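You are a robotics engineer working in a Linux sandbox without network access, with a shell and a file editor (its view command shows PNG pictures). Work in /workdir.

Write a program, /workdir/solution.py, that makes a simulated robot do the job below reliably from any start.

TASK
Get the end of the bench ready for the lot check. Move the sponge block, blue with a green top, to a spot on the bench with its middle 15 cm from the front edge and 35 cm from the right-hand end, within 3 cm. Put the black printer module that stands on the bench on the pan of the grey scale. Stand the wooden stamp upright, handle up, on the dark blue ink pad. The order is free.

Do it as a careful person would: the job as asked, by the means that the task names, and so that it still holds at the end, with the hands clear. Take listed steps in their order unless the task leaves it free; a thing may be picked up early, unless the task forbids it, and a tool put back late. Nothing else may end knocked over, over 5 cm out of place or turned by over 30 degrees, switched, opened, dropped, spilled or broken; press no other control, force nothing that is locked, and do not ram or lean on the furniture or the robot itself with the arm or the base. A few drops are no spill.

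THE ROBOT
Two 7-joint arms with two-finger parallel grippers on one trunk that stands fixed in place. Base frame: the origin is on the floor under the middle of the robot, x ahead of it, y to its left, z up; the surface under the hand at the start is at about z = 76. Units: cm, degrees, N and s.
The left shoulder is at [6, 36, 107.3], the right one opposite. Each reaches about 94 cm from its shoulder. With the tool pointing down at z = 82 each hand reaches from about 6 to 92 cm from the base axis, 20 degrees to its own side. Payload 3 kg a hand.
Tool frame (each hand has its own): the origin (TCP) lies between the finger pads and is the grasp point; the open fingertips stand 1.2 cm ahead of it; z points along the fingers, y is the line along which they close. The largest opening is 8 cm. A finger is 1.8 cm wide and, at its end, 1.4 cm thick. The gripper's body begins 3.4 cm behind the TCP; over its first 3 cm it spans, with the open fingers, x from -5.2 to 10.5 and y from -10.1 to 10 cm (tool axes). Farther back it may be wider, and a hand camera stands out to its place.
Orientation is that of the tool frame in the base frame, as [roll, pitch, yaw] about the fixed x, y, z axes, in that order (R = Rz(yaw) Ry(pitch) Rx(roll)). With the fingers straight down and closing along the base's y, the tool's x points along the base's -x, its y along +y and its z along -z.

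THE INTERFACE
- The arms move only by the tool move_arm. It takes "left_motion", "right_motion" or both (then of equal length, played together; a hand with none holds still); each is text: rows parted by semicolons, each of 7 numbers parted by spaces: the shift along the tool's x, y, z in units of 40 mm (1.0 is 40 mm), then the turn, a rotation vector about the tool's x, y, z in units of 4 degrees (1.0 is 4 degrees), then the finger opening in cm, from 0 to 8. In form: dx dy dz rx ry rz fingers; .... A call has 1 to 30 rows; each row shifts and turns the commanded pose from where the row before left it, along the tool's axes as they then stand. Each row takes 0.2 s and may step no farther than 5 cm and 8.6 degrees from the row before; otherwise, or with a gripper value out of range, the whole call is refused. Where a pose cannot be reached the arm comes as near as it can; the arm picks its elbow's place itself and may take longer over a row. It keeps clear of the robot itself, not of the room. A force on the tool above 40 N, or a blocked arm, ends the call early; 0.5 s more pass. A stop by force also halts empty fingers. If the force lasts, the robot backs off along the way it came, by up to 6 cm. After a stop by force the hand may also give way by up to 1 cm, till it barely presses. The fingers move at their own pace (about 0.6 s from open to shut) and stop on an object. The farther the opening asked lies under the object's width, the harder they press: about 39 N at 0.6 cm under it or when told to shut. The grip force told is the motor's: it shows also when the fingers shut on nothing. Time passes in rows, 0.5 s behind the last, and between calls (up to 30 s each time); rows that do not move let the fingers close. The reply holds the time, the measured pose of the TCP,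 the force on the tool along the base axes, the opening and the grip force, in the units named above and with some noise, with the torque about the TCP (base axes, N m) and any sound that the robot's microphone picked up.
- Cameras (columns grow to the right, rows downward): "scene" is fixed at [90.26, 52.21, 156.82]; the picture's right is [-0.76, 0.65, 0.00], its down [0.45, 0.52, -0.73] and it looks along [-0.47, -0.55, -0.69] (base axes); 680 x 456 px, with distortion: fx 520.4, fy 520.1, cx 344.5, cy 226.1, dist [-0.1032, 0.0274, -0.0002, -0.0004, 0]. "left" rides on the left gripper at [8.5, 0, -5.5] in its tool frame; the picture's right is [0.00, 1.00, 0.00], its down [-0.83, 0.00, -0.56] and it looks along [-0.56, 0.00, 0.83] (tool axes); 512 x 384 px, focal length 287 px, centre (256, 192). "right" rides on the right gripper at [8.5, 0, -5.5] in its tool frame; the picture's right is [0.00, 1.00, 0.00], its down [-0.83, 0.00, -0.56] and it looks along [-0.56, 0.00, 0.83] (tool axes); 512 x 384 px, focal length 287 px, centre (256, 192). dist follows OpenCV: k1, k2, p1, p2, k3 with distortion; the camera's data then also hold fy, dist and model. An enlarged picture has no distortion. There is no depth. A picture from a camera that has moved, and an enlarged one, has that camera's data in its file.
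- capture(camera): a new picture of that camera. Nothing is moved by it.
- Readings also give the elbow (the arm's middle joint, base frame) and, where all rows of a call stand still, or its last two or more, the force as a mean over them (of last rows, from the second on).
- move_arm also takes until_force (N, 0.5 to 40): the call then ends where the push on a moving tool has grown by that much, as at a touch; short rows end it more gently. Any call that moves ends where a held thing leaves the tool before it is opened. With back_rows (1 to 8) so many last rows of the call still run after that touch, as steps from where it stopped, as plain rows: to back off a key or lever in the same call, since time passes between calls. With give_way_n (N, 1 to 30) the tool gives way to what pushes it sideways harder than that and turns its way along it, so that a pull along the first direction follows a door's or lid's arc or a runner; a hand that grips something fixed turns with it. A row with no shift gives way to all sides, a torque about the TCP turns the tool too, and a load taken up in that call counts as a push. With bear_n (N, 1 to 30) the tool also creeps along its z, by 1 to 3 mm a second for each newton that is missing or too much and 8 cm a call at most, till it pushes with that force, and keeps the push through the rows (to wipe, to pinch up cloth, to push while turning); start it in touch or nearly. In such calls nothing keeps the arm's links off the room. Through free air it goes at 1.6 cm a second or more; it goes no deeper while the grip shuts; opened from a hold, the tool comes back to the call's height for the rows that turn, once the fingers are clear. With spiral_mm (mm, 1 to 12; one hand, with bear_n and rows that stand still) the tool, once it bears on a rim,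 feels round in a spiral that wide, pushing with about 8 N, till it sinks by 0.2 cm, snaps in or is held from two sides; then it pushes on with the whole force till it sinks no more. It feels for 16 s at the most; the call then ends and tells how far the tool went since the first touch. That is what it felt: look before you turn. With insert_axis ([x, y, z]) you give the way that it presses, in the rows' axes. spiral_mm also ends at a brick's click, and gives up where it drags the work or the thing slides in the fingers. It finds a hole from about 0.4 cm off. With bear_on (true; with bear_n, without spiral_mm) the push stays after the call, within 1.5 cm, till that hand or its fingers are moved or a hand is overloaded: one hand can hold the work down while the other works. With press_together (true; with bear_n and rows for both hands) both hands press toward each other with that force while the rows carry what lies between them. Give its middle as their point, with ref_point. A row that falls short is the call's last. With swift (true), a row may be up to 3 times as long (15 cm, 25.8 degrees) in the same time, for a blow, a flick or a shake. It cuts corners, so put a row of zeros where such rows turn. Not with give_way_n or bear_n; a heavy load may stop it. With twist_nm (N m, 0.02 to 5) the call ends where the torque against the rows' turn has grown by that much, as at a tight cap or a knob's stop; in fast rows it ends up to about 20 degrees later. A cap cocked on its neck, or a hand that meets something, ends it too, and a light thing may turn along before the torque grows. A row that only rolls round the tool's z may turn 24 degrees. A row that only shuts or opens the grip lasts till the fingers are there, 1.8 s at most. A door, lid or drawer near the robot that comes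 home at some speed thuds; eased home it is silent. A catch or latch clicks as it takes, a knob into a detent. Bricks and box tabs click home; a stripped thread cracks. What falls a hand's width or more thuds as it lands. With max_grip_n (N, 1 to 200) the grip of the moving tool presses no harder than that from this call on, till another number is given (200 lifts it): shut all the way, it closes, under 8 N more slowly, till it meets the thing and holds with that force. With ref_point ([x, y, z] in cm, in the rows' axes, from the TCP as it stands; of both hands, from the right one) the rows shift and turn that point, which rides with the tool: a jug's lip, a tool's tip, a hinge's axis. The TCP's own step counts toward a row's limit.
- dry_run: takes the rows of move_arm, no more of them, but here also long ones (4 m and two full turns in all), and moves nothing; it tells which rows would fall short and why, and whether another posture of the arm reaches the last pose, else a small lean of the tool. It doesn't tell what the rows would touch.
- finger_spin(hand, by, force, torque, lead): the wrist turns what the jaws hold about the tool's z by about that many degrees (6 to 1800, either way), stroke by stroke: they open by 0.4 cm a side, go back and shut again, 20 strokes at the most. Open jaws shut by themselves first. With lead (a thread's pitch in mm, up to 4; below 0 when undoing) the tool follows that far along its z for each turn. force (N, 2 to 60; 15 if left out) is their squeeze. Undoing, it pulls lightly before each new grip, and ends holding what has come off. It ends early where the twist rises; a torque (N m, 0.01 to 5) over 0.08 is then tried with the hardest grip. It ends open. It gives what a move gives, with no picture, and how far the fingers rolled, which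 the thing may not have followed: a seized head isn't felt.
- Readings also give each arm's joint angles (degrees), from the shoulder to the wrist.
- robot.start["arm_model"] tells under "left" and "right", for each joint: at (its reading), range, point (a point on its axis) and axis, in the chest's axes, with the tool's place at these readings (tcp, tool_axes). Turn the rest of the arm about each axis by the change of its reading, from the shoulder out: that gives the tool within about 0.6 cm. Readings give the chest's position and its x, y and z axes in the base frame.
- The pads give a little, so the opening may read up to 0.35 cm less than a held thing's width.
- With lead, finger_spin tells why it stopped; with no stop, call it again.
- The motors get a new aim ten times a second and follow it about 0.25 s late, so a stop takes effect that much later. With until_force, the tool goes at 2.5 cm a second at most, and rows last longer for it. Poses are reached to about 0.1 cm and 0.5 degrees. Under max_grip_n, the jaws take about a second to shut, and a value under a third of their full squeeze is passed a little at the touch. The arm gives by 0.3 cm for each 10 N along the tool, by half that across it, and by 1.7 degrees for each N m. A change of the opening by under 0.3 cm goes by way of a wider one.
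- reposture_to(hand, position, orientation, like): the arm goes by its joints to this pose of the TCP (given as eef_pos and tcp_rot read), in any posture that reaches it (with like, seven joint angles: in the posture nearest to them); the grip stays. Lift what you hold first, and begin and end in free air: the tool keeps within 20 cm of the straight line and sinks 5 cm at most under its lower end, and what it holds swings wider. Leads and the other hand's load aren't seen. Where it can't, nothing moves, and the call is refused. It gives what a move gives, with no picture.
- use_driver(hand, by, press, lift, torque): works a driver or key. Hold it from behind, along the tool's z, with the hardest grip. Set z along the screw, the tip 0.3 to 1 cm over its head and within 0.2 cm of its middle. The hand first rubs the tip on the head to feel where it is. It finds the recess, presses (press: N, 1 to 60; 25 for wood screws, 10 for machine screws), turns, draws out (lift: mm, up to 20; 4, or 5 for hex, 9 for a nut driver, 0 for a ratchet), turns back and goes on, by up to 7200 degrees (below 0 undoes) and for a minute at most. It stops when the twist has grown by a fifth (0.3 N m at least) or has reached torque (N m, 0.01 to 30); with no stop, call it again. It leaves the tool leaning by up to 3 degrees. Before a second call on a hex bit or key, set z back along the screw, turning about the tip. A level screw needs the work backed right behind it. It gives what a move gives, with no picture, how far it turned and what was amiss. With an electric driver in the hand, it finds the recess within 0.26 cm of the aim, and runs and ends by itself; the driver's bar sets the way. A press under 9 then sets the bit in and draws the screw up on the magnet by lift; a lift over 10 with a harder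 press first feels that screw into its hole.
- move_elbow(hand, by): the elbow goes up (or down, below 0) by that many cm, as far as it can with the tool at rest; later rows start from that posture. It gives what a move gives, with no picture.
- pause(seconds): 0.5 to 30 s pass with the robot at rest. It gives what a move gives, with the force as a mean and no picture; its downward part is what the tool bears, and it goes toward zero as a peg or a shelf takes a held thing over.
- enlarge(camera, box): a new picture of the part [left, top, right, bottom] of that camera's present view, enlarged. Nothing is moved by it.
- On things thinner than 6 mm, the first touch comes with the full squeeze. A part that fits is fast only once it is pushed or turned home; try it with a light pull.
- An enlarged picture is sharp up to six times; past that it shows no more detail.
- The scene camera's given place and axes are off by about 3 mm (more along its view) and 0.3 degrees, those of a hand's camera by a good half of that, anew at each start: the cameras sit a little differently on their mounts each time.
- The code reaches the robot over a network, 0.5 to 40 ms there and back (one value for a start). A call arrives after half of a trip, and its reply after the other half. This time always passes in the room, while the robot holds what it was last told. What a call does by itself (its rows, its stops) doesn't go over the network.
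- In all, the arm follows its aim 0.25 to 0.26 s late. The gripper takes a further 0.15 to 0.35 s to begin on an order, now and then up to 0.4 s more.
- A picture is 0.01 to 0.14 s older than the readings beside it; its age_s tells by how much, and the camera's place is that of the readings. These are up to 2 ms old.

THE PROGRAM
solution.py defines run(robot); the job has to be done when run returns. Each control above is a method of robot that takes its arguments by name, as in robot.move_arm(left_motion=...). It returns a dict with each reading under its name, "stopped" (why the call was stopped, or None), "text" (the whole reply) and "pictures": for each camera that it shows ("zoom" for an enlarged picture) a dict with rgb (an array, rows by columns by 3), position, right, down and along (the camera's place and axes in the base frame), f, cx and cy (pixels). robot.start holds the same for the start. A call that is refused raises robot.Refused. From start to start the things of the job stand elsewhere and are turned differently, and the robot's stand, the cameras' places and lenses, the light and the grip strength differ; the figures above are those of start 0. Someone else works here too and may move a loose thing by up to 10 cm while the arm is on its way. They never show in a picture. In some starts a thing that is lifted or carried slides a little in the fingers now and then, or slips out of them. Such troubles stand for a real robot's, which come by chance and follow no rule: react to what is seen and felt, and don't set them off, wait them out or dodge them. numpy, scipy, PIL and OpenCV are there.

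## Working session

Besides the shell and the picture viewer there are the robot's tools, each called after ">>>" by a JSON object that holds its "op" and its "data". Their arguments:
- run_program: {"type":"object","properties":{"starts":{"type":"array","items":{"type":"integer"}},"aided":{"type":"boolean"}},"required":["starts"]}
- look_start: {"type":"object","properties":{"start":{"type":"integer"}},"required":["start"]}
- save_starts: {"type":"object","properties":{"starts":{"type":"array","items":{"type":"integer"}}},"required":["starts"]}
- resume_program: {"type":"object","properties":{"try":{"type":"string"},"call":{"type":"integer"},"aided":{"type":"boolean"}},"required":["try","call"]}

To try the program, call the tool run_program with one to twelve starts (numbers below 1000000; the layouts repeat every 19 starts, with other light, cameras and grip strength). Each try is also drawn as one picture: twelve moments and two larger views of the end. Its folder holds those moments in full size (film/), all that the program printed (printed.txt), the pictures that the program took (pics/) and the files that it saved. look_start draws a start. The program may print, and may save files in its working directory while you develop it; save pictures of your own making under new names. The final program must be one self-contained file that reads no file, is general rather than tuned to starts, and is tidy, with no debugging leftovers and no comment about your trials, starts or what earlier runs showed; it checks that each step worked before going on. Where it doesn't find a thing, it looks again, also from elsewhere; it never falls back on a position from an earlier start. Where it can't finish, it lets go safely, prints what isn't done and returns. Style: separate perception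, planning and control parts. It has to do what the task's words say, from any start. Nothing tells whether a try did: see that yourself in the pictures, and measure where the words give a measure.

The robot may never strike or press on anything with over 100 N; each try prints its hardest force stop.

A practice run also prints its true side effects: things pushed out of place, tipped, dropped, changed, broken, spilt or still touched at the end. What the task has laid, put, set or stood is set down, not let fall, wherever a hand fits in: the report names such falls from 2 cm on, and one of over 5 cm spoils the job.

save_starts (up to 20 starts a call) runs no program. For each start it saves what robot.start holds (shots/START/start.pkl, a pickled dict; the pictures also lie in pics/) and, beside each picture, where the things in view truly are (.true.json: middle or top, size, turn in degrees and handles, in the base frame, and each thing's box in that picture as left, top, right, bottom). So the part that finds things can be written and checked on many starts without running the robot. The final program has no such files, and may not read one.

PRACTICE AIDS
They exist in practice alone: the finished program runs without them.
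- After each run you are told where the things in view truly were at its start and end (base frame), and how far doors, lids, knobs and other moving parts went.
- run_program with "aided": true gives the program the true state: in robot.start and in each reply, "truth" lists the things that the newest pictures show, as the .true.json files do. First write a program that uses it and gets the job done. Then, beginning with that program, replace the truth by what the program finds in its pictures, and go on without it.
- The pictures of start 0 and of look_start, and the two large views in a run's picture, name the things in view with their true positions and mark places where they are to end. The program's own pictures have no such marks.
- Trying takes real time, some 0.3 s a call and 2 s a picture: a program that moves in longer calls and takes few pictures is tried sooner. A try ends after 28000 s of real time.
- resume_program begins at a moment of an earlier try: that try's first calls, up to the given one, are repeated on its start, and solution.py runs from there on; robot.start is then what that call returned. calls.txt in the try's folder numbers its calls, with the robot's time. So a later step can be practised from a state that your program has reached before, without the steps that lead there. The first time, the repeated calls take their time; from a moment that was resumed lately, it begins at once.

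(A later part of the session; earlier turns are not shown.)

```bash
cd /workdir; cat src/3_plan.py
```

```text
# ======================================================================================
# Planning
# ======================================================================================

OPENING = {"sponge": 8.0, "module": 8.0, "stamp": 6.0}
HOVER = 10.0         # how far behind the grasp the hand stops to look
CARRY_HEIGHT = 4.0   # of a carried thing's foot over the bench, where the way is free
MIN_GAP = 0.7        # least distance of the arm from anything
GOOD_GAP = 2.5


class Arm:
    """Kinematics of one arm, for many postures at once. It follows a path as the robot does,
    by the least change of its joints."""
    TURN_WEIGHT = 30.0

    def __init__(self, start, hand):
        model = start["arm_model"][hand]
        chest = shift(*start["chest position"])
        chest[:3, :3] = np.array(start["chest axes"]).T
        self.hand = hand
        self.side = 1.0 if hand == "left" else -1.0
        self.zero = np.radians(model["at"])
        self.low, self.high = np.radians(model["range"]).T
        self.points = transform(chest, model["point"])
        self.axes = np.array(model["axis"]) @ chest[:3, :3].T
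        self.axes /= np.linalg.norm(self.axes, axis=1, keepdims=True)
        self.cross = np.array([np.cross(np.eye(3), axis) for axis in self.axes])
        tool = shift(*model["tcp"])
        tool[:3, :3] = np.array(model["tool_axes"]).T
        self.tool = chest @ tool
        self.roll_sign = -np.sign(self.axes[6] @ self.tool[:3, 2])

    def forward(self, joints):
        """Tool poses, and a point on each joint's axis with its direction."""
        change = joints - self.zero
        sin, cos = np.sin(change)[..., None, None], np.cos(change)[..., None, None]
        turns = np.eye(3) + sin * self.cross + (1 - cos) * (self.cross @ self.cross)
        rot, offset = np.eye(3)[None], np.zeros((len(joints), 3))
        points, axes = np.empty((2, len(joints), 7, 3))
        for i in range(7):
            points[:, i], axes[:, i] = rot @ self.points[i] + offset, rot @ self.axes[i]
            rot = rot @ turns[:, i]
            offset = points[:, i] - rot @ self.points[i]
        moved = np.tile(np.eye(4), (len(joints), 1, 1))
        moved[:, :3, :3], moved[:, :3, 3] = rot, offset
        return moved @ self.tool, points, axes

    def solve(self, joints, target, rounds):
        """Move the joints towards the target poses; also tell how far they stay short."""
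        for step in range(rounds + 1):
            pose, points, axes = self.forward(joints)
            error = np.hstack([target[:, :3, 3] - pose[:, :3, 3],
                               self.TURN_WEIGHT * rotation_between(pose, target).as_rotvec()])
            miss = np.linalg.norm(error, axis=1)
            if step == rounds or miss.max() < 0.02:
                return joints, miss
            rates = np.concatenate([np.cross(axes, pose[:, None, :3, 3] - points), self.TURN_WEIGHT * axes], axis=2)
            change = (rates @ np.linalg.solve(np.swapaxes(rates, 1, 2) @ rates + np.eye(6), error[..., None]))[..., 0]
            change *= 0.25 / np.maximum(np.abs(change).max(axis=1, keepdims=True), 0.25)
            joints = np.clip(joints + change, self.low + 0.05, self.high - 0.05)

    def line(self, joints, start, end, fractions):
        """Poses along straight lines. The tool turns about the vertical whichever way round
        suits the last joint, so a carried thing stays upright."""
        whole = rotation_between(start, end)
        quat = whole.as_quat()
        twist = 2 * np.arctan2(quat[:, 2], quat[:, 3])
        swing = (Rotation.from_rotvec(np.outer(-twist, (0, 0, 1))) * whole).as_rotvec()
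        sweep = np.radians(bearing(end[:, :3, 3] - self.points[0]) - bearing(start[:, :3, 3] - self.points[0]))
        ideal = sweep + self.roll_sign * ((self.low[6] + self.high[6]) / 2 - joints[:, 6])
        twist = ideal + wrap(twist - ideal, 2 * np.pi)
        for part in fractions:
            pose = start + part * (end - start)
            spin = Rotation.from_rotvec(np.outer(part * twist, (0, 0, 1))) * Rotation.from_rotvec(part * swing)
            pose[:, :3, :3] = spin.as_matrix() @ start[:, :3, :3]
            yield pose

    def reach(self, joints, targets):
        """The postures that straight moves to the targets end in, and which of them get there."""
        joints = np.broadcast_to(joints, (len(targets), 7))
        for pose in self.line(joints, self.forward(joints)[0], targets, np.linspace(0.1, 1, 10)):
            joints, _ = self.solve(joints, pose, 3)
        joints, miss = self.solve(joints, targets, 12)
        return joints, miss < 0.1

    def links(self, joints):
        """Tool poses, and balls (centres, radii) that cover the wrist, forearm and elbow."""
        pose, points, axes = self.forward(joints)
        elbow, wrist, inward = points[:, 3], points[:, 4], -self.side * axes[:, 5]
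        back = (elbow - wrist) / np.linalg.norm(elbow - wrist, axis=1, keepdims=True)
        balls = [(pose[:, :3, 3] - behind * pose[:, :3, 2], 4.7) for behind in (13, 17, 21, 25)]
        balls += [(wrist + along * back + across * inward, radius) for along, across, radius in
                  ((0, 0, 6.0), (0, 7, 6.0), (11, 8, 5.0), (21, 3, 6.5), (30, 0, 6.5), (39, 0, 8.0))]
        return pose, np.stack([centre for centre, _ in balls], axis=1), np.array([radius for _, radius in balls])

    def strain(self, joints):
        """A cost for postures near a joint's end, with a stretched or low elbow."""
        room = np.degrees(np.minimum(joints - self.low, self.high - joints))
        stretched = np.maximum(45 - np.degrees(joints[:, 3]), 0) / 18
        low_elbow = np.maximum(BENCH_Z + 30 - self.forward(joints)[1][:, 3, 2], 0) / 15
        return (np.maximum(1 - room / 20, 0) ** 2).sum(axis=1) * 2 + stretched ** 2 + low_elbow


def gap_to(points, radii, obstacles):
    """Least distance of each set of balls from the obstacles; far ones count as 2 GOOD_GAP."""
    gap = np.full(len(points), 2 * GOOD_GAP)
    for pose, block in obstacles:
        middle = point_of(pose, np.add(block.low, block.high) / 2)
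        span = np.linalg.norm(np.subtract(block.high, block.low)) / 2 + 2 * GOOD_GAP
        near = (((points - middle) ** 2).sum(axis=2) < (span + radii) ** 2).any(axis=1)
        if near.any():
            depth = block.depth((points[near] - pose[:3, 3]) @ pose[:3, :3]) - radii
            gap[near] = np.minimum(gap[near], depth.min(axis=1))
    return gap


def arm_gap(arm, joints, opening, obstacles):
    """Least distance of the arm from the obstacles and the bench; the fingers may come lower."""
    pose, centres, radii = arm.links(joints)
    edges = np.vstack([box_edges(block.low, block.high) for block in gripper_blocks(opening)])
    points = np.concatenate([transform(pose, edges), centres], axis=1)
    leeway = np.r_[np.where(edges[:, 2] > -1.5, GOOD_GAP - 0.5, 0), -radii]
    over_bench = (points[..., 2] - BENCH_Z + leeway).min(axis=1)
    return np.minimum(gap_to(points, np.r_[np.zeros(len(edges)), radii], obstacles), over_bench)


def gap_cost(gap):
    return np.where(gap < MIN_GAP, np.inf, 2 * np.maximum(GOOD_GAP - gap, 0) ** 2)


@dataclass
class Load:
    """A thing in the fingers, with its pose in the tool frame."""
    name: str
    pose: np.ndarray


@dataclass
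class Path:
    poses: list   # one for each row
    joints: np.ndarray  # the posture at its end


class Router:
    """Finds paths for one arm that are in reach and keep clear of the scene."""

    def __init__(self, arm, scene, opening, load=None, ignore=()):
        self.arm, self.opening, self.load = arm, opening, load
        self.obstacles = scene.obstacles(ignore=(*ignore, load.name) if load else ignore)

    def gaps(self, joints):
        gap = arm_gap(self.arm, joints, self.opening, self.obstacles)
        if self.load:
            points = transform(self.arm.forward(joints)[0] @ self.load.pose, outline(self.load.name))
            gap = np.minimum(gap, gap_to(points, np.zeros(points.shape[1]), self.obstacles))
        return gap

    def along(self, joints, waypoints, step=3.0, margin=2.0):
        """The path through the waypoints, easing in and out of each, or None if it will not do.
        It may come as near to things as its ends are."""
        postures, poses = [joints], []
        start = self.arm.forward(joints[None])[0]
        for end in waypoints:
            end, here = end[None], postures[-1][None]
            probe = np.concatenate([start, *self.arm.line(here, start, end, np.linspace(0.125, 1, 8))])
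            angle = np.degrees(rotation_between(probe[:-1], probe[1:]).magnitude().sum())
            count = int(max(distance(start, end)[0] / step, angle / min(2.5 * step, 7.0))) + 1
            speeds = np.minimum(np.minimum(np.arange(1, count + 3), np.arange(count + 2, 0, -1)), 3)
            for pose in self.arm.line(here, start, end, np.cumsum(speeds) / speeds.sum()):
                posture, miss = self.arm.solve(postures[-1][None], pose, 12)
                if miss[0] > 0.15:
                    return None
                postures.append(posture[0])
                poses.append(pose[0])
            start = end
        gaps = self.gaps(np.array(postures))
        allowed = np.full(len(gaps), margin)
        for index, pose in ((0, poses[0]), (-1, poses[-1])):
            away = distance(np.array([poses[0], *poses]), pose)
            allowed = np.minimum(allowed, min(gaps[index], margin) - 0.25 + 0.1 * np.maximum(away - 4, 0))
        return Path(poses, postures[-1]) if (gaps >= allowed).all() and gaps[-1] >= MIN_GAP else None

    def free_move(self, joints, end):
        """A path for the empty hand: straight, over the top, or by way of the open middle."""
        start = self.arm.forward(joints[None])[0][0]
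        options = [[]]
        for height in (BENCH_Z + 22, BENCH_Z + 36):
            up, over = (shift(z=max(height - pose[2, 3], 0)) @ pose for pose in (start, end))
            options += [[over], [up], [up, over]]
            for part, x in product((0.5, 1.0, 0.0), (58, 46)):
                hub = next(self.arm.line(joints[None], start[None], end[None], [part]))[0]
                hub[:3, 3] = x, min(start[1, 3], end[1, 3], key=abs), height
                options += [[hub], [up, hub, over]]
        return self.first(joints, options, end)

    def carry(self, joints, end):
        """A path for a held thing: as low as the way allows, round a tall thing or else over it."""
        start = self.arm.forward(joints[None])[0][0]
        course = end[:3, 3] - start[:3, 3]
        across = np.cross(course, (0, 0, 1)) / max(np.linalg.norm(course), 1e-6)
        options = [[]]
        for rise in (0, 2, 4, 7, 12):
            ends = [shift(z=rise) @ start, shift(z=rise) @ end] if rise else []
            options.append(ends)
            for aside, part in product((7, -7, 14, -14), (0.5, 0.0, 1.0)):
                via = next(self.arm.line(joints[None], start[None], end[None], [part]))[0]
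                via[:3, 3] = start[:3, 3] + course / 2 + aside * across + (0, 0, rise)
                options.append([*ends[:1], via, *ends[1:]])
        return self.first(joints, options[1:], end, step=2.0)

    def first(self, joints, options, end, step=3.0):
        paths = (self.along(joints, [*option, end], step) for option in options)
        return next((path for path in paths if path), None)


def grasps_for(name, pose):
    """Tool poses that take hold of a thing as it lies, each with a cost."""
    if name == "stamp":
        centre = point_of(pose, (0, 0, KNOB_HEIGHT))
        tilts = np.arange(-75, 76, 7.5)
        if lean(pose) < 30:
            headings = [(heading, 0.0) for heading in range(0, 360, 10)]
        else:
            headings = [(bearing(pose[:3, 2]) + flip, 0.0) for flip in (0, 180)]
    else:
        size = size_of(name)
        centre = point_of(pose, (0, 0, size[2] / 2)) + (0, 0, 0.3)
        tilts = np.arange(-45, 46, 15)
        headings = [(bearing(pose[:3, axis]) + flip, 4.0 * (size[axis] > 6.5)) for axis in range(3)
                    for flip in (-90, 90) if abs(pose[2, axis]) < 0.5 and size[axis] < 7.3]
    centre[2] = max(centre[2], BENCH_Z + 1.8)
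    tools = [tool_pose(centre, heading, tilt) for heading, _ in headings for tilt in tilts]
    return np.array(tools), np.array([cost + (tilt / 35) ** 2 for _, cost in headings for tilt in tilts])


def raised(tool, load):
    """The tool pose lifted so that what it holds is at carrying height."""
    foot = transform(tool @ load.pose, outline(load.name))[:, 2].min()
    return shift(z=max(BENCH_Z + CARRY_HEIGHT - foot, 1.5)) @ tool


def backed_off(tool, by=HOVER):
    return tool @ shift(z=-by)


@dataclass
class Transfer:
    """One hand takes a thing at one tool pose and sets it down at a pose of the thing."""
    hand: str
    name: str
    grasp: np.ndarray
    rest: np.ndarray
    final: bool


def rests_at(scene, name, spot):
    """Upright poses of a thing at a spot, each with a cost; the stamp should lie along its pad."""
    yaws = np.arange(0, 360, 15)
    poses = np.array([spot @ turn("z", yaw) for yaw in yaws])
    points = transform(poses, outline(name))
    gap = gap_to(points, np.zeros(points.shape[1]), scene.obstacles(ignore=(name, SUPPORT[name])))
    return poses, gap_cost(gap) + (name == "stamp") * (wrap(yaws, 180) / 50) ** 2


def rank_set_downs(arm, scene, name, postures, grips, rests, rest_costs):
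    """Costs [grip, rest] of setting a thing down, for grips given as its pose in the tool frame."""
    tools = (rests[None] @ np.linalg.inv(grips)[:, None]).reshape(-1, 4, 4)
    starts = np.repeat(postures, len(rests), axis=0)
    joints, reached = arm.reach(starts, tools)
    costs = np.full(len(tools), np.inf)
    if reached.any():
        joints, starts = joints[reached], starts[reached]
        gap = arm_gap(arm, joints, OPENING[name], scene.obstacles(ignore=(name, SUPPORT[name])))
        costs[reached] = gap_cost(gap) + arm.strain(joints) + 0.3 * np.abs(joints - starts)[:, 4:].sum(axis=1)
    return costs.reshape(len(grips), len(rests)) + rest_costs


def set_down_works(arm, scene, joints, load, rest):
    """Can the held thing be carried to its rest, lowered there and left?"""
    tool = rest @ np.linalg.inv(load.pose)
    opening, ignore = OPENING[load.name], (load.name, SUPPORT[load.name])
    path = Router(arm, scene, opening, load).carry(joints, raised(tool, load))
    path = path and Router(arm, scene, opening, load, ignore).along(path.joints, [tool])
    return path and Router(arm, scene, opening, ignore=ignore).along(path.joints, [backed_off(tool)])


def transfer_works(arm, scene, joints, name, grasp, rest):
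    """Run the whole transfer through the arm's model."""
    opening, load = OPENING[name], Load(name, np.linalg.inv(grasp) @ scene.things[name])
    near = Router(arm, scene, opening, ignore=(name,))
    path = Router(arm, scene, opening).free_move(joints, backed_off(grasp))
    path = path and near.along(path.joints, [grasp])
    path = path and near.along(path.joints, [raised(grasp, load)])
    return path and set_down_works(arm, scene, path.joints, load, rest)


def plan_transfer(arms, postures, scene, name, spot, final=True):
    """The best way for one hand to bring a thing upright to a spot, or None."""
    pose = scene.things[name]
    grasps, grasp_costs = grasps_for(name, pose)
    rests, rest_costs = rests_at(scene, name, spot)
    options = []
    for hand, arm in arms.items():
        joints, reached = arm.reach(postures[hand], grasps)
        costs = grasp_costs + arm.strain(joints) + 0.1 * np.abs(joints - postures[hand])[:, 4:].sum(axis=1)
        costs += gap_cost(arm_gap(arm, joints, OPENING[name], scene.obstacles(ignore=(name,))))
        best = [i for i in np.argsort(costs) if reached[i] and np.isfinite(costs[i])]
        best = best[:30] + best[30::6]
        if best:
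            total = costs[best, None] + rank_set_downs(arm, scene, name, joints[best],
                                                       np.linalg.inv(grasps[best]) @ pose, rests, rest_costs)
            options += [(row[j], hand, i, j) for i, row in zip(best, total) for j in np.argsort(row)[:2]
                        if np.isfinite(row[j])]
    for _, hand, i, j in sorted(options)[:24]:
        if transfer_works(arms[hand], scene, postures[hand], name, grasps[i], rests[j]):
            return Transfer(hand, name, grasps[i], rests[j], final)
    return None


def plan_set_down(arm, joints, scene, load, spot):
    """The best upright rest at a spot for a thing that is already held, or None."""
    rests, rest_costs = rests_at(scene, load.name, spot)
    costs = rank_set_downs(arm, scene, load.name, joints[None], load.pose[None], rests, rest_costs)[0]
    for j in np.argsort(costs)[:5]:
        if np.isfinite(costs[j]) and set_down_works(arm, scene, joints, load, rests[j]):
            return rests[j]
    return None


def relay_spots(scene, name):
    """Free spots on the bench that both hands reach, the roomiest first."""
    spots = np.array([(x, y, BENCH_Z) for x in range(42, 67, 4) for y in range(-12, 13, 4)], float)
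    room = np.full(len(spots), 14.0)
    for pose, block in scene.obstacles(ignore=(name,)):
        room = np.minimum(room, block.depth((spots - pose[:3, 3]) @ pose[:3, :3]))
    room = np.minimum(room, transform(np.linalg.inv(scene.corner), spots)[:, :2].min(axis=1))
    here = scene.things[name][:3, 3]
    order = np.argsort(0.1 * np.linalg.norm(spots - here, axis=1) - room)
    return [shift(*spots[i]) for i in order if room[i] > 7 and np.linalg.norm(spots[i] - here) > 5][:3]


def plan_step(arms, postures, scene, name):
    """Straight to the goal if one hand can do it, or else to a spot from where either can."""
    plan = plan_transfer(arms, postures, scene, name, scene.goal(name))
    for spot in [] if plan else relay_spots(scene, name):
        plan = plan or plan_transfer(arms, postures, scene, name, spot, final=False)
    return plan
```

```bash
cd /workdir; cat src/4_control.py src/5_job.py
```

```text
# ======================================================================================
# Control
# ======================================================================================

GRIP_FORCE = {"sponge": 7.0, "module": 25.0, "stamp": 25.0}
TOUCH_FORCE = 3.0
ROWS_PER_CALL = 30


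class Hand:
    """Drives one arm and its gripper, and keeps their last readings."""

    def __init__(self, robot, name):
        self.robot, self.name = robot, name
        self.arm = Arm(robot.start, name)
        self.fingers = 8.0
        self.read(robot.start)

    def read(self, reply):
        self.pose = shift(*reply[f"{self.name}_eef_pos"]) @ turn("xyz", reply[f"{self.name}_tcp_rot"])
        self.joints = np.radians(reply[f"{self.name}_joint angles"])
        self.width = reply[f"{self.name}_gripper_width"]
        return reply["stopped"]

    def rows(self, poses):
        rows, before = [], self.pose
        for pose in poses:
            step = np.linalg.inv(before) @ pose
            spin = Rotation.from_matrix(step[:3, :3]).as_rotvec(degrees=True)
            rows.append(" ".join(f"{value:.4f}" for value in (*step[:3, 3] / 4, *spin / 4, self.fingers)))
            before = pose
        return rows

    def run(self, poses, **options):
        """Go through the poses, one row each, and settle; returns why it stopped early, if it did."""
        rows = self.rows([*poses, poses[-1], poses[-1]])
        for first in range(0, len(rows), ROWS_PER_CALL):
            motion = {f"{self.name}_motion": "; ".join(rows[first:first + ROWS_PER_CALL])}
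            stopped = self.read(self.robot.move_arm(**motion, **options))
            if stopped:
                return stopped
        return None

    def follow(self, path, **options):
        if path is None:
            raise Setback(f"no clear path for the {self.name} hand")
        stopped = self.run(path.poses, **options)
        if stopped:
            raise Setback(stopped)
        if distance(self.pose, path.poses[-1]) > 0.7:
            raise Setback(f"the {self.name} hand fell short of its aim")

    def slide(self, offset, step, **options):
        """Shift straight by an offset in base axes, in steps of at most the given length."""
        count = int(np.linalg.norm(offset) / step) + 1
        return self.run([shift(*np.multiply(offset, (i + 1) / count)) @ self.pose for i in range(count)], **options)

    def set_fingers(self, opening, **options):
        self.fingers = opening
        self.run([self.pose] * 5, **options)

    def lower_to_touch(self, expected, extra):
        """Go down until the load touches, slowly from just before it should; True if it did."""
        if expected > 1.2 and self.slide((0, 0, 1.0 - expected), 0.25, until_force=TOUCH_FORCE):
            return True
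        return bool(self.slide((0, 0, -min(expected, 1.0) - extra), 0.1, until_force=TOUCH_FORCE))

    def look(self):
        return View(self.robot.capture(camera=self.name)["pictures"][self.name], self.pose, self.width)


# ======================================================================================
# The job
# ======================================================================================

STEPS = {"module": "the printer module is not on the pan of the scale",
         "sponge": "the sponge is not at its spot",
         "stamp": "the stamp does not stand on the ink pad"}
TOLERANCE = {"module": 3.0, "sponge": 1.8, "stamp": 1.8}
MAX_ROUNDS = 14
VIEWPOINTS = [((44, 22, 122), 0, -30), ((56, 22, 118), 0, 0)]
PARKING = (30, 56, 115), 30, 0


def mirrored(hand, position, heading, tilt):
    side = hand.arm.side
    return tool_pose(np.multiply(position, (1, side, 1)), side * heading, tilt)


class Job:
    def __init__(self, robot):
        self.robot = robot
        self.hands = {name: Hand(robot, name) for name in HANDS}
        self.scene = Scene()

    def go(self, hand, pose):
        hand.follow(Router(hand.arm, self.scene, hand.fingers).free_move(hand.joints, pose))

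    def park(self, hand):
        self.go(hand, mirrored(hand, *PARKING))

    def survey(self, order):
        views = []
        for hand in order:
            hand.fingers = 8.0
            for viewpoint in VIEWPOINTS[::-1]:
                self.go(hand, mirrored(hand, *viewpoint))
                views.append(hand.look())
            self.park(hand)
        self.scene = read_scene(views)

    def is_done(self, name):
        pose = self.scene.things[name]
        return lean(pose) < 10 and np.linalg.norm((pose - self.scene.goal(name))[:2, 3]) < TOLERANCE[name]

    def transfer(self, plan):
        hand, name = self.hands[plan.hand], plan.name
        opening = hand.fingers = OPENING[name]
        ignore = (name, SUPPORT[name])
        self.go(hand, backed_off(plan.grasp))
        seen = locate([hand.look()], name, self.scene.things[name])
        if distance(seen, self.scene.things[name]) > 1.5:
            self.scene.things[name] = seen
            raise Setback("moved")
        grasp = seen @ np.linalg.inv(self.scene.things[name]) @ plan.grasp
        self.scene.things[name] = seen
        near = Router(hand.arm, self.scene, opening, ignore=(name,))
        hand.follow(near.along(hand.joints, [backed_off(grasp, 7), grasp], step=1.0), until_force=4)
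        hand.look()
        hand.set_fingers(0.0, max_grip_n=GRIP_FORCE[name])
        print(name, "width", hand.width)
        load = Load(name, np.linalg.inv(hand.pose) @ seen)
        hand.follow(near.along(hand.joints, [raised(hand.pose, load)], step=1.0))
        hand.look()
        tool = plan.rest @ np.linalg.inv(load.pose)
        hand.follow(Router(hand.arm, self.scene, opening, load).carry(hand.joints, raised(tool, load)))
        hand.look()
        print(name, "width", hand.width)
        touched = hand.lower_to_touch(hand.pose[2, 3] - tool[2, 3], 1.0)
        print(name, "touched", touched, hand.pose[2, 3] - tool[2, 3])
        hand.set_fingers(opening)
        self.scene.things[name] = plan.rest
        hand.follow(Router(hand.arm, self.scene, opening, ignore=ignore).along(hand.joints, [backed_off(hand.pose)], step=1.5))
        hand.look()

    def run(self):
        order = [self.hands["right"], self.hands["left"]]
        for hand in order:
            hand.slide((0, 0, 115 - hand.pose[2, 3]), 3.0)
        self.park(self.hands["left"])
        for _ in range(MAX_ROUNDS):
            self.survey(order)
            todo = [name for name in STEPS if not self.is_done(name)]
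            if not todo:
                return
            arms = {name: hand.arm for name, hand in self.hands.items()}
            postures = {name: hand.joints for name, hand in self.hands.items()}
            plan = plan_step(arms, postures, self.scene, todo[0])
            hand = self.hands[plan.hand]
            order.sort(key=lambda other: other is not hand)
            try:
                self.transfer(plan)
            except Setback as setback:
                print("setback:", plan.name, setback, hand.width)
                hand.look()
                hand.set_fingers(OPENING[plan.name])
                hand.slide(-HOVER * hand.pose[:3, 2], 1.5)
                self.scene.things.pop(plan.name)


def run(robot):
    Job(robot).run()
```

```bash
cd /workdir; cat dev/lib.py dev/tplan.py dev/truthscene.py dev/data.py dev/show.py dev/aided.py dev/events.py dev/tsupport.py; ls runs/007_start31 runs/007_start31/*|head -80; cat runs/007_start31/printed.txt
```

```text
import pickle, json, glob, sys, time, numpy as np
src=''.join(open(f).read() for f in sorted(glob.glob('/workdir/src/[0-9]_*.py')))
exec(compile(src,'solution','exec'),globals())
NAMES={'sponge':'sponge','tested printer module':'module','rubber stamp':'stamp','ink pad':'pad','kitchen scale':'scale','spray bottle':'bottle','anti-static brush':'brush'}
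exec(open('/workdir/dev/truthscene.py').read())
def load_start(s):
    st=pickle.load(open(f'/workdir/shots/{s}/start.pkl','rb')); sc=Scene()
    for cam in ['scene','left','right']: truth_into(sc,json.load(open(f'/workdir/shots/{s}/pics/000_{cam}.true.json'))['things'])
    if 'bottle' not in sc.things: sc.things['bottle']=sc.corner@shift(64,62)@turn('z',-110)@shift(.35)
    return st,sc
from data import *
exec(open('/workdir/dev/show.py').read())
from lib import *
for s in [int(x) for x in sys.argv[1:]] or range(19):
    st,sc=load_start(s); arms={h:Arm(st,h) for h in HANDS}
    post={h:a.reach(np.radians([0,0,0,110,0,70,0]),tool_pose((50,a.side*25,115))[None])[0][0] for h,a in arms.items()}
    for n in ['module','sponge','stamp']:
        t=time.time(); p=plan_step(arms,post,sc,n)
        if p:
            g=p.grasp; pl=p.rest@np.linalg.inv(sc.things[n])@g
            a=arms[p.hand]; q=a.reach(post[p.hand],g[None])[0]
            print(s,n,p.hand,p.final,'tilt %.0f head %.0f -> %.0f'%(180-lean(g),bearing(g[:3,1])-90,bearing(pl[:3,1])-90),'gap %.1f'%arm_gap(a,q,OPENING[n],sc.obstacles((n,)))[0],np.degrees(q[0]).round(),'%.1fs'%(time.time()-t))
            sc.things[n]=p.rest
        else: print(s,n,'NO PLAN','%.1fs'%(time.time()-t))
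NAMES={'sponge':'sponge','tested printer module':'module','rubber stamp':'stamp','ink pad':'pad','kitchen scale':'scale','spray bottle':'bottle','anti-static brush':'brush'}
def truth_into(scene,things):
    for t in things:
        n=NAMES.get(t['name'])
        if t['name']=='packing end': scene.corner=shift(t['top'][0]-37,t['top'][1]-60,76)
        if not n: continue
        c=t['centre']
        if n=='sponge':
            k=np.array(t['corners']); e=[k[1]-k[0],k[2]-k[1]]; e=max(e,key=lambda v:np.linalg.norm(v[:2]))
            scene.things[n]=shift(c[0],c[1],c[2]-1.6)@turn('z',bearing(e))
        else:
            yaw=t['yaw']+(90 if n=='scale' else 0)
            scene.things[n]=shift(c[0],c[1],t['foot_top_z'][0])@turn('z',yaw)@shift(0.35 if n=='bottle' else 0)
    return scene
import pickle,glob,re,cv2,numpy as np
def load_run(d):
    vs=pickle.load(open(d+'/views.pkl','rb'))
    fs=sorted(f for f in glob.glob(d+'/pics/*.png') if not f.split('/')[-1].startswith('000_') and re.search(r'\d+_(left|right)\.png',f))
    assert len(fs)==len(vs),(d,len(fs),len(vs))
    for v,f in zip(vs,fs):
        v['file']=f; v['hand']='left' if 'left' in f else 'right'
    return vs
def picture(v):
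    return dict(v['pic'],rgb=cv2.imread(v['file'])[:,:,::-1].copy())
RUNS=sorted(glob.glob('/workdir/runs/00[567]_start*'),key=lambda d:int(d.split('start')[-1]))
import cv2,numpy as np
def draw(view,rgb,things,scale=1):
    im=np.ascontiguousarray(rgb[:,:,::-1]); im=(im*(0.6+0.4*view.clear[...,None])).astype('u1')
    if scale!=1: im=cv2.resize(im,None,fx=scale,fy=scale)
    for n,p in things.items():
        for part in (LOOKS[n].body,*LOOKS[n].marks):
            for piece in part.pieces:
                uv=(view.project(transform(p,piece))+.5)*scale-.5
                cv2.polylines(im,[cv2.convexHull((uv*16).astype('i4'))],True,(0,0,255) if part is LOOKS[n].body else (255,0,255),1,cv2.LINE_AA,4)
    return im
def mont(ims,cols,out='/workdir/dev/t.png'):
    ims=list(ims)
    while len(ims)%cols: ims.append(ims[0]*0)
    cv2.imwrite(out,np.vstack([np.hstack(ims[i:i+cols]) for i in range(0,len(ims),cols)]))
def mk(v): return View(picture(v),v['tool'],v['width'])
def truth_of(vs):
    T={}
    for v in vs:
        for t in v['truth']:
            if t['name'] in NAMES: T[NAMES[t['name']]]=t
            if t['name']=='packing end': T['corner']=t
    return T
def err(n,p,t):
    c=point_of(p,(0,0,size_of(n)[2]/2))
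    if n=='sponge':
        k=np.array(t['corners']); e=[k[1]-k[0],k[2]-k[1]]; yaw=bearing(max(e,key=lambda v:np.linalg.norm(v[:2])))
    else: yaw=t['yaw']+(90 if n=='scale' else 0)
    d=c-t['centre']
    return np.r_[d,wrap(bearing(p[:3,0])-yaw,360 if n in('module','scale') else 180),lean(p)-(t.get('tilt') or 0)]
def crop(v,n,p,half=7,S=256,view=None,line=True):
    view=view or mk(v); rgb=picture(v)['rgb']; c=point_of(p,(0,0,size_of(n)[2]/2)); uv=view.project(c); r=half*view.focal/np.linalg.norm(c-view.origin)
    k=S/(2*r); M=np.array([[k,0,S/2-k*uv[0]],[0,k,S/2-k*uv[1]]])
    a=cv2.warpAffine(np.ascontiguousarray(rgb[:,:,::-1]),M,(S,S))
    for part in (LOOKS[n].body,*LOOKS[n].marks) if line else ():
        for piece in part.pieces:
            q=view.project(transform(p,piece))@M[:,:2].T+M[:,2]; cv2.polylines(a,[cv2.convexHull((q*16).astype('i4'))],True,(0,0,255),1,cv2.LINE_AA,4)
    e=view.evidence(LOOKS[n].body); b=cv2.warpAffine(cv2.cvtColor((127+127*e).astype('u1'),cv2.COLOR_GRAY2BGR),M,(S,S))
    if LOOKS[n].marks:
        m=cv2.warpAffine(np.maximum(view.evidence(LOOKS[n].marks[0]),0),M,(S,S)); b[...,0]=b[...,0]*(1-m); b[...,2]=b[...,2]*(1-m); b[...,1]=np.maximum(b[...,1],255*m)
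    return [a,b]
def true_pose(t):
    R=turn('z',t['yaw'])@turn('x',-t['tilt']); return shift(*t['centre'])@R@shift(z=-1.6)

import pickle
LOG={'views':[], 'truth':None}
class Spy:
    def __init__(s,r): s.r=r; s.start=r.start; s.Refused=r.Refused; s.n=0
    def __getattr__(s,k):
        f=getattr(s.r,k)
        def g(**kw):
            o=f(**kw); s.n+=1
            if o.get('truth'): LOG['truth']=o['truth']
            if k=='move_arm':
                s.t=o['t']
                if o['stopped']: print('  [%d t=%.1f] stopped:'%(s.n,o['t']),o['stopped'][:75])
            LOG['n']=s.n
            return o
        return g
class View:
    def __init__(s,pic,tool,width):
        s.truth=LOG['truth']; import inspect; fr=inspect.stack()[2]
        LOG['views'].append(dict(n=LOG['n'],tool=tool,width=width,truth=s.truth,where=fr.function,line=fr.lineno,pic={k:v for k,v in pic.items() if k!='rgb'}))
def read_scene(views):
    sc=Scene()
    for v in views: truth_into(sc,v.truth)
    sc.things.setdefault('bottle',sc.corner@shift(64,62)@turn('z',-110)@shift(.35)); sc.things.setdefault('brush',sc.corner@shift(49.9,82.3)@turn('z',-10))
    print('scene',{k:np.round(p[:3,3],1).tolist() for k,p in sc.things.items() if k not in('bottle','brush')})
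    return sc
def locate(views,name,guess):
    p=truth_into(Scene(),views[-1].truth).things.get(name)
    if p is None: return shift(10)@guess
    return min((p,p@turn('z',180)),key=lambda q:rotation_between(q,guess).magnitude())
def run(robot):
    try: Job(Spy(robot)).run()
    finally: pickle.dump(LOG['views'],open('views.pkl','wb'))
import pickle,sys,numpy as np
for d in sys.argv[1:]:
    print('==',d); last={}
    for v in pickle.load(open(d+'/views.pkl','rb')):
        for t in v['truth']:
            n=t['name']
            if 'centre' not in t or 'button' in n or 'trigger' in n: continue
            c=np.array(t['centre']); held=v['width']<5.85 and v['width']>1 and np.linalg.norm(c-v['tool'][:3,3])<4
            if held: print('   ',v['n'],n,'held',(np.linalg.inv(v['tool'])@np.r_[c,1])[:3].round(1),t.get('tilt'),v['width']); last.pop(n,None); continue
            if n in last and np.linalg.norm(c-last[n])>0.5: print('   ',v['n'],v['where'],v['line'],n,'MOVED',last[n],'->',c,t.get('tilt'),t.get('yaw'))
            last[n]=c
import sys; sys.path.insert(0,'dev')
from lib import *
np.set_printoptions(suppress=True,linewidth=200)
R={}; ims=[]; rng=np.random.default_rng(0)
for d in RUNS:
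    vs=load_run(d); sc=Scene(); L0=vs[4]['line']
    for i,v in enumerate(vs):
        if v['where']!='transfer': truth_into(sc,v['truth']); continue
        k=v['line']-L0; T=truth_of([v])
        if k==8:
            truth_into(sc,v['truth']); n=min((n for n in STEPS if n in T),key=lambda n:np.linalg.norm(v['tool'][:3,3]-T[n]['centre']))
            load=Load(n,np.linalg.inv(v['tool'])@(true_pose(T[n]) if n=='module' else sc.things[n]))
        if k==16 and SUPPORT[n]:
            S=SUPPORT[n]; view=mk(v)
            if n=='module': view=view.without([solid_around(n,v['tool']@load.pose,.3)])
            true=sc.things[S]; f=Finder([view.on_bench(sc.corner)],sc,S); best=f.fit_at(true[:2,3]); row=[f.score(best),distance(best,true),f.quality(best)]
            for r in (.5,2.5,5,10):
                a=rng.uniform(0,7); s2=Scene(sc.corner,dict(sc.things)); s2.things[S]=shift(r*np.cos(a),r*np.sin(a))@true
                p=locate_support(view,s2,S); row+=[f.score(s2.things[S])/row[0],-1 if p is None else distance(p,true)]
            if n=='stamp': row.append(swing_in_hand(mk(v),v['tool'],load))
            R.setdefault(S,[]).append(row)
            if d[-2:] in('13','26','12','25'): ims.append(draw(view,picture(v)['rgb'],{S:best}))
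for n,rs in R.items(): print(n); print(np.percentile(rs,[0,10,50,90,100],axis=0).round(2))
mont(ims,4)
runs/007_start31/calls.txt
runs/007_start31/film.png
runs/007_start31/printed.txt
runs/007_start31/solution.py
runs/007_start31/views.pkl

runs/007_start31:
calls.txt
film
film.png
pics
printed.txt
solution.py
views.pkl

runs/007_start31/film:
00_0s.png
01_24s.png
02_41s.png
03_58s.png
04_82s.png
05_93s.png
06_115s.png
07_129s.png
08_155s.png
09_184s.png
10_208s.png
11_246s.png

runs/007_start31/pics:
000_left.json
000_left.png
000_right.json
000_right.png
000_scene.json
000_scene.png
006_right.json
006_right.png
008_right.json
008_right.png
012_left.json
012_left.png
015_left.json
015_left.png
020_right.json
020_right.png
023_right.json
023_right.png
027_right.json
027_right.png
029_right.json
029_right.png
035_right.json
035_right.png
037_right.json
037_right.png
041_left.json
041_left.png
044_left.json
044_left.png
049_right.json
049_right.png
052_right.json
052_right.png
056_right.json
056_right.png
059_right.json
059_right.png
065_right.json
065_right.png
068_right.json
068_right.png
070_right.json
070_right.png
074_left.json
074_left.png
077_left.json
077_left.png
081_left.json
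081_left.png
scene {'sponge': [58.4, 33.8, 76.0], 'module': [47.8, 22.1, 76.0], 'stamp': [91.1, 9.5, 76.0], 'pad': [59.8, -1.5, 76.0], 'scale': [67.0, -25.0, 76.0]}
module width 5.71
  [22 t=48.4] stopped: stopped in row 9 (right hand): the held thing left the tool; the commanded 
setback: module stopped in row 9 (right hand): the held thing left the tool; the commanded pose is now the measured one 1.98
scene {'sponge': [58.4, 33.8, 76.0], 'module': [49.4, 18.1, 75.1], 'stamp': [91.1, 9.5, 76.0], 'pad': [59.8, -1.5, 76.0], 'scale': [67.0, -25.0, 76.0]}
module width 5.57
module width 5.57
  [47 t=106.8] stopped: stopped in row 22 (right hand): the force on the tool changed by as much as
module touched True -0.8900000000000006
scene {'sponge': [58.4, 33.8, 76.0], 'module': [68.8, -25.2, 76.9], 'stamp': [91.1, 9.5, 76.0], 'pad': [59.8, -1.5, 76.0], 'scale': [67.0, -25.0, 76.0]}
sponge width 5.35
sponge width 5.35
  [71 t=161.5] stopped: stopped in row 15 (left hand): the force on the tool changed by as much as 
sponge touched True -0.10000000000000853
scene {'sponge': [43.1, -5.1, 76.0], 'module': [68.8, -25.2, 76.9], 'stamp': [91.1, 9.5, 76.0], 'pad': [59.8, -1.5, 76.0], 'scale': [67.0, -25.0, 76.0]}
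stamp width 3.0
stamp width 3.0
  [96 t=218.5] stopped: stopped in row 13 (left hand): the force on the tool changed by as much as 
stamp touched True -0.010000000000005116
scene {'sponge': [43.1, -5.1, 76.0], 'module': [68.8, -25.2, 76.9], 'stamp': [59.8, -1.4, 77.2], 'pad': [59.8, -1.5, 76.0], 'scale': [67.0, -25.0, 76.0]}
```

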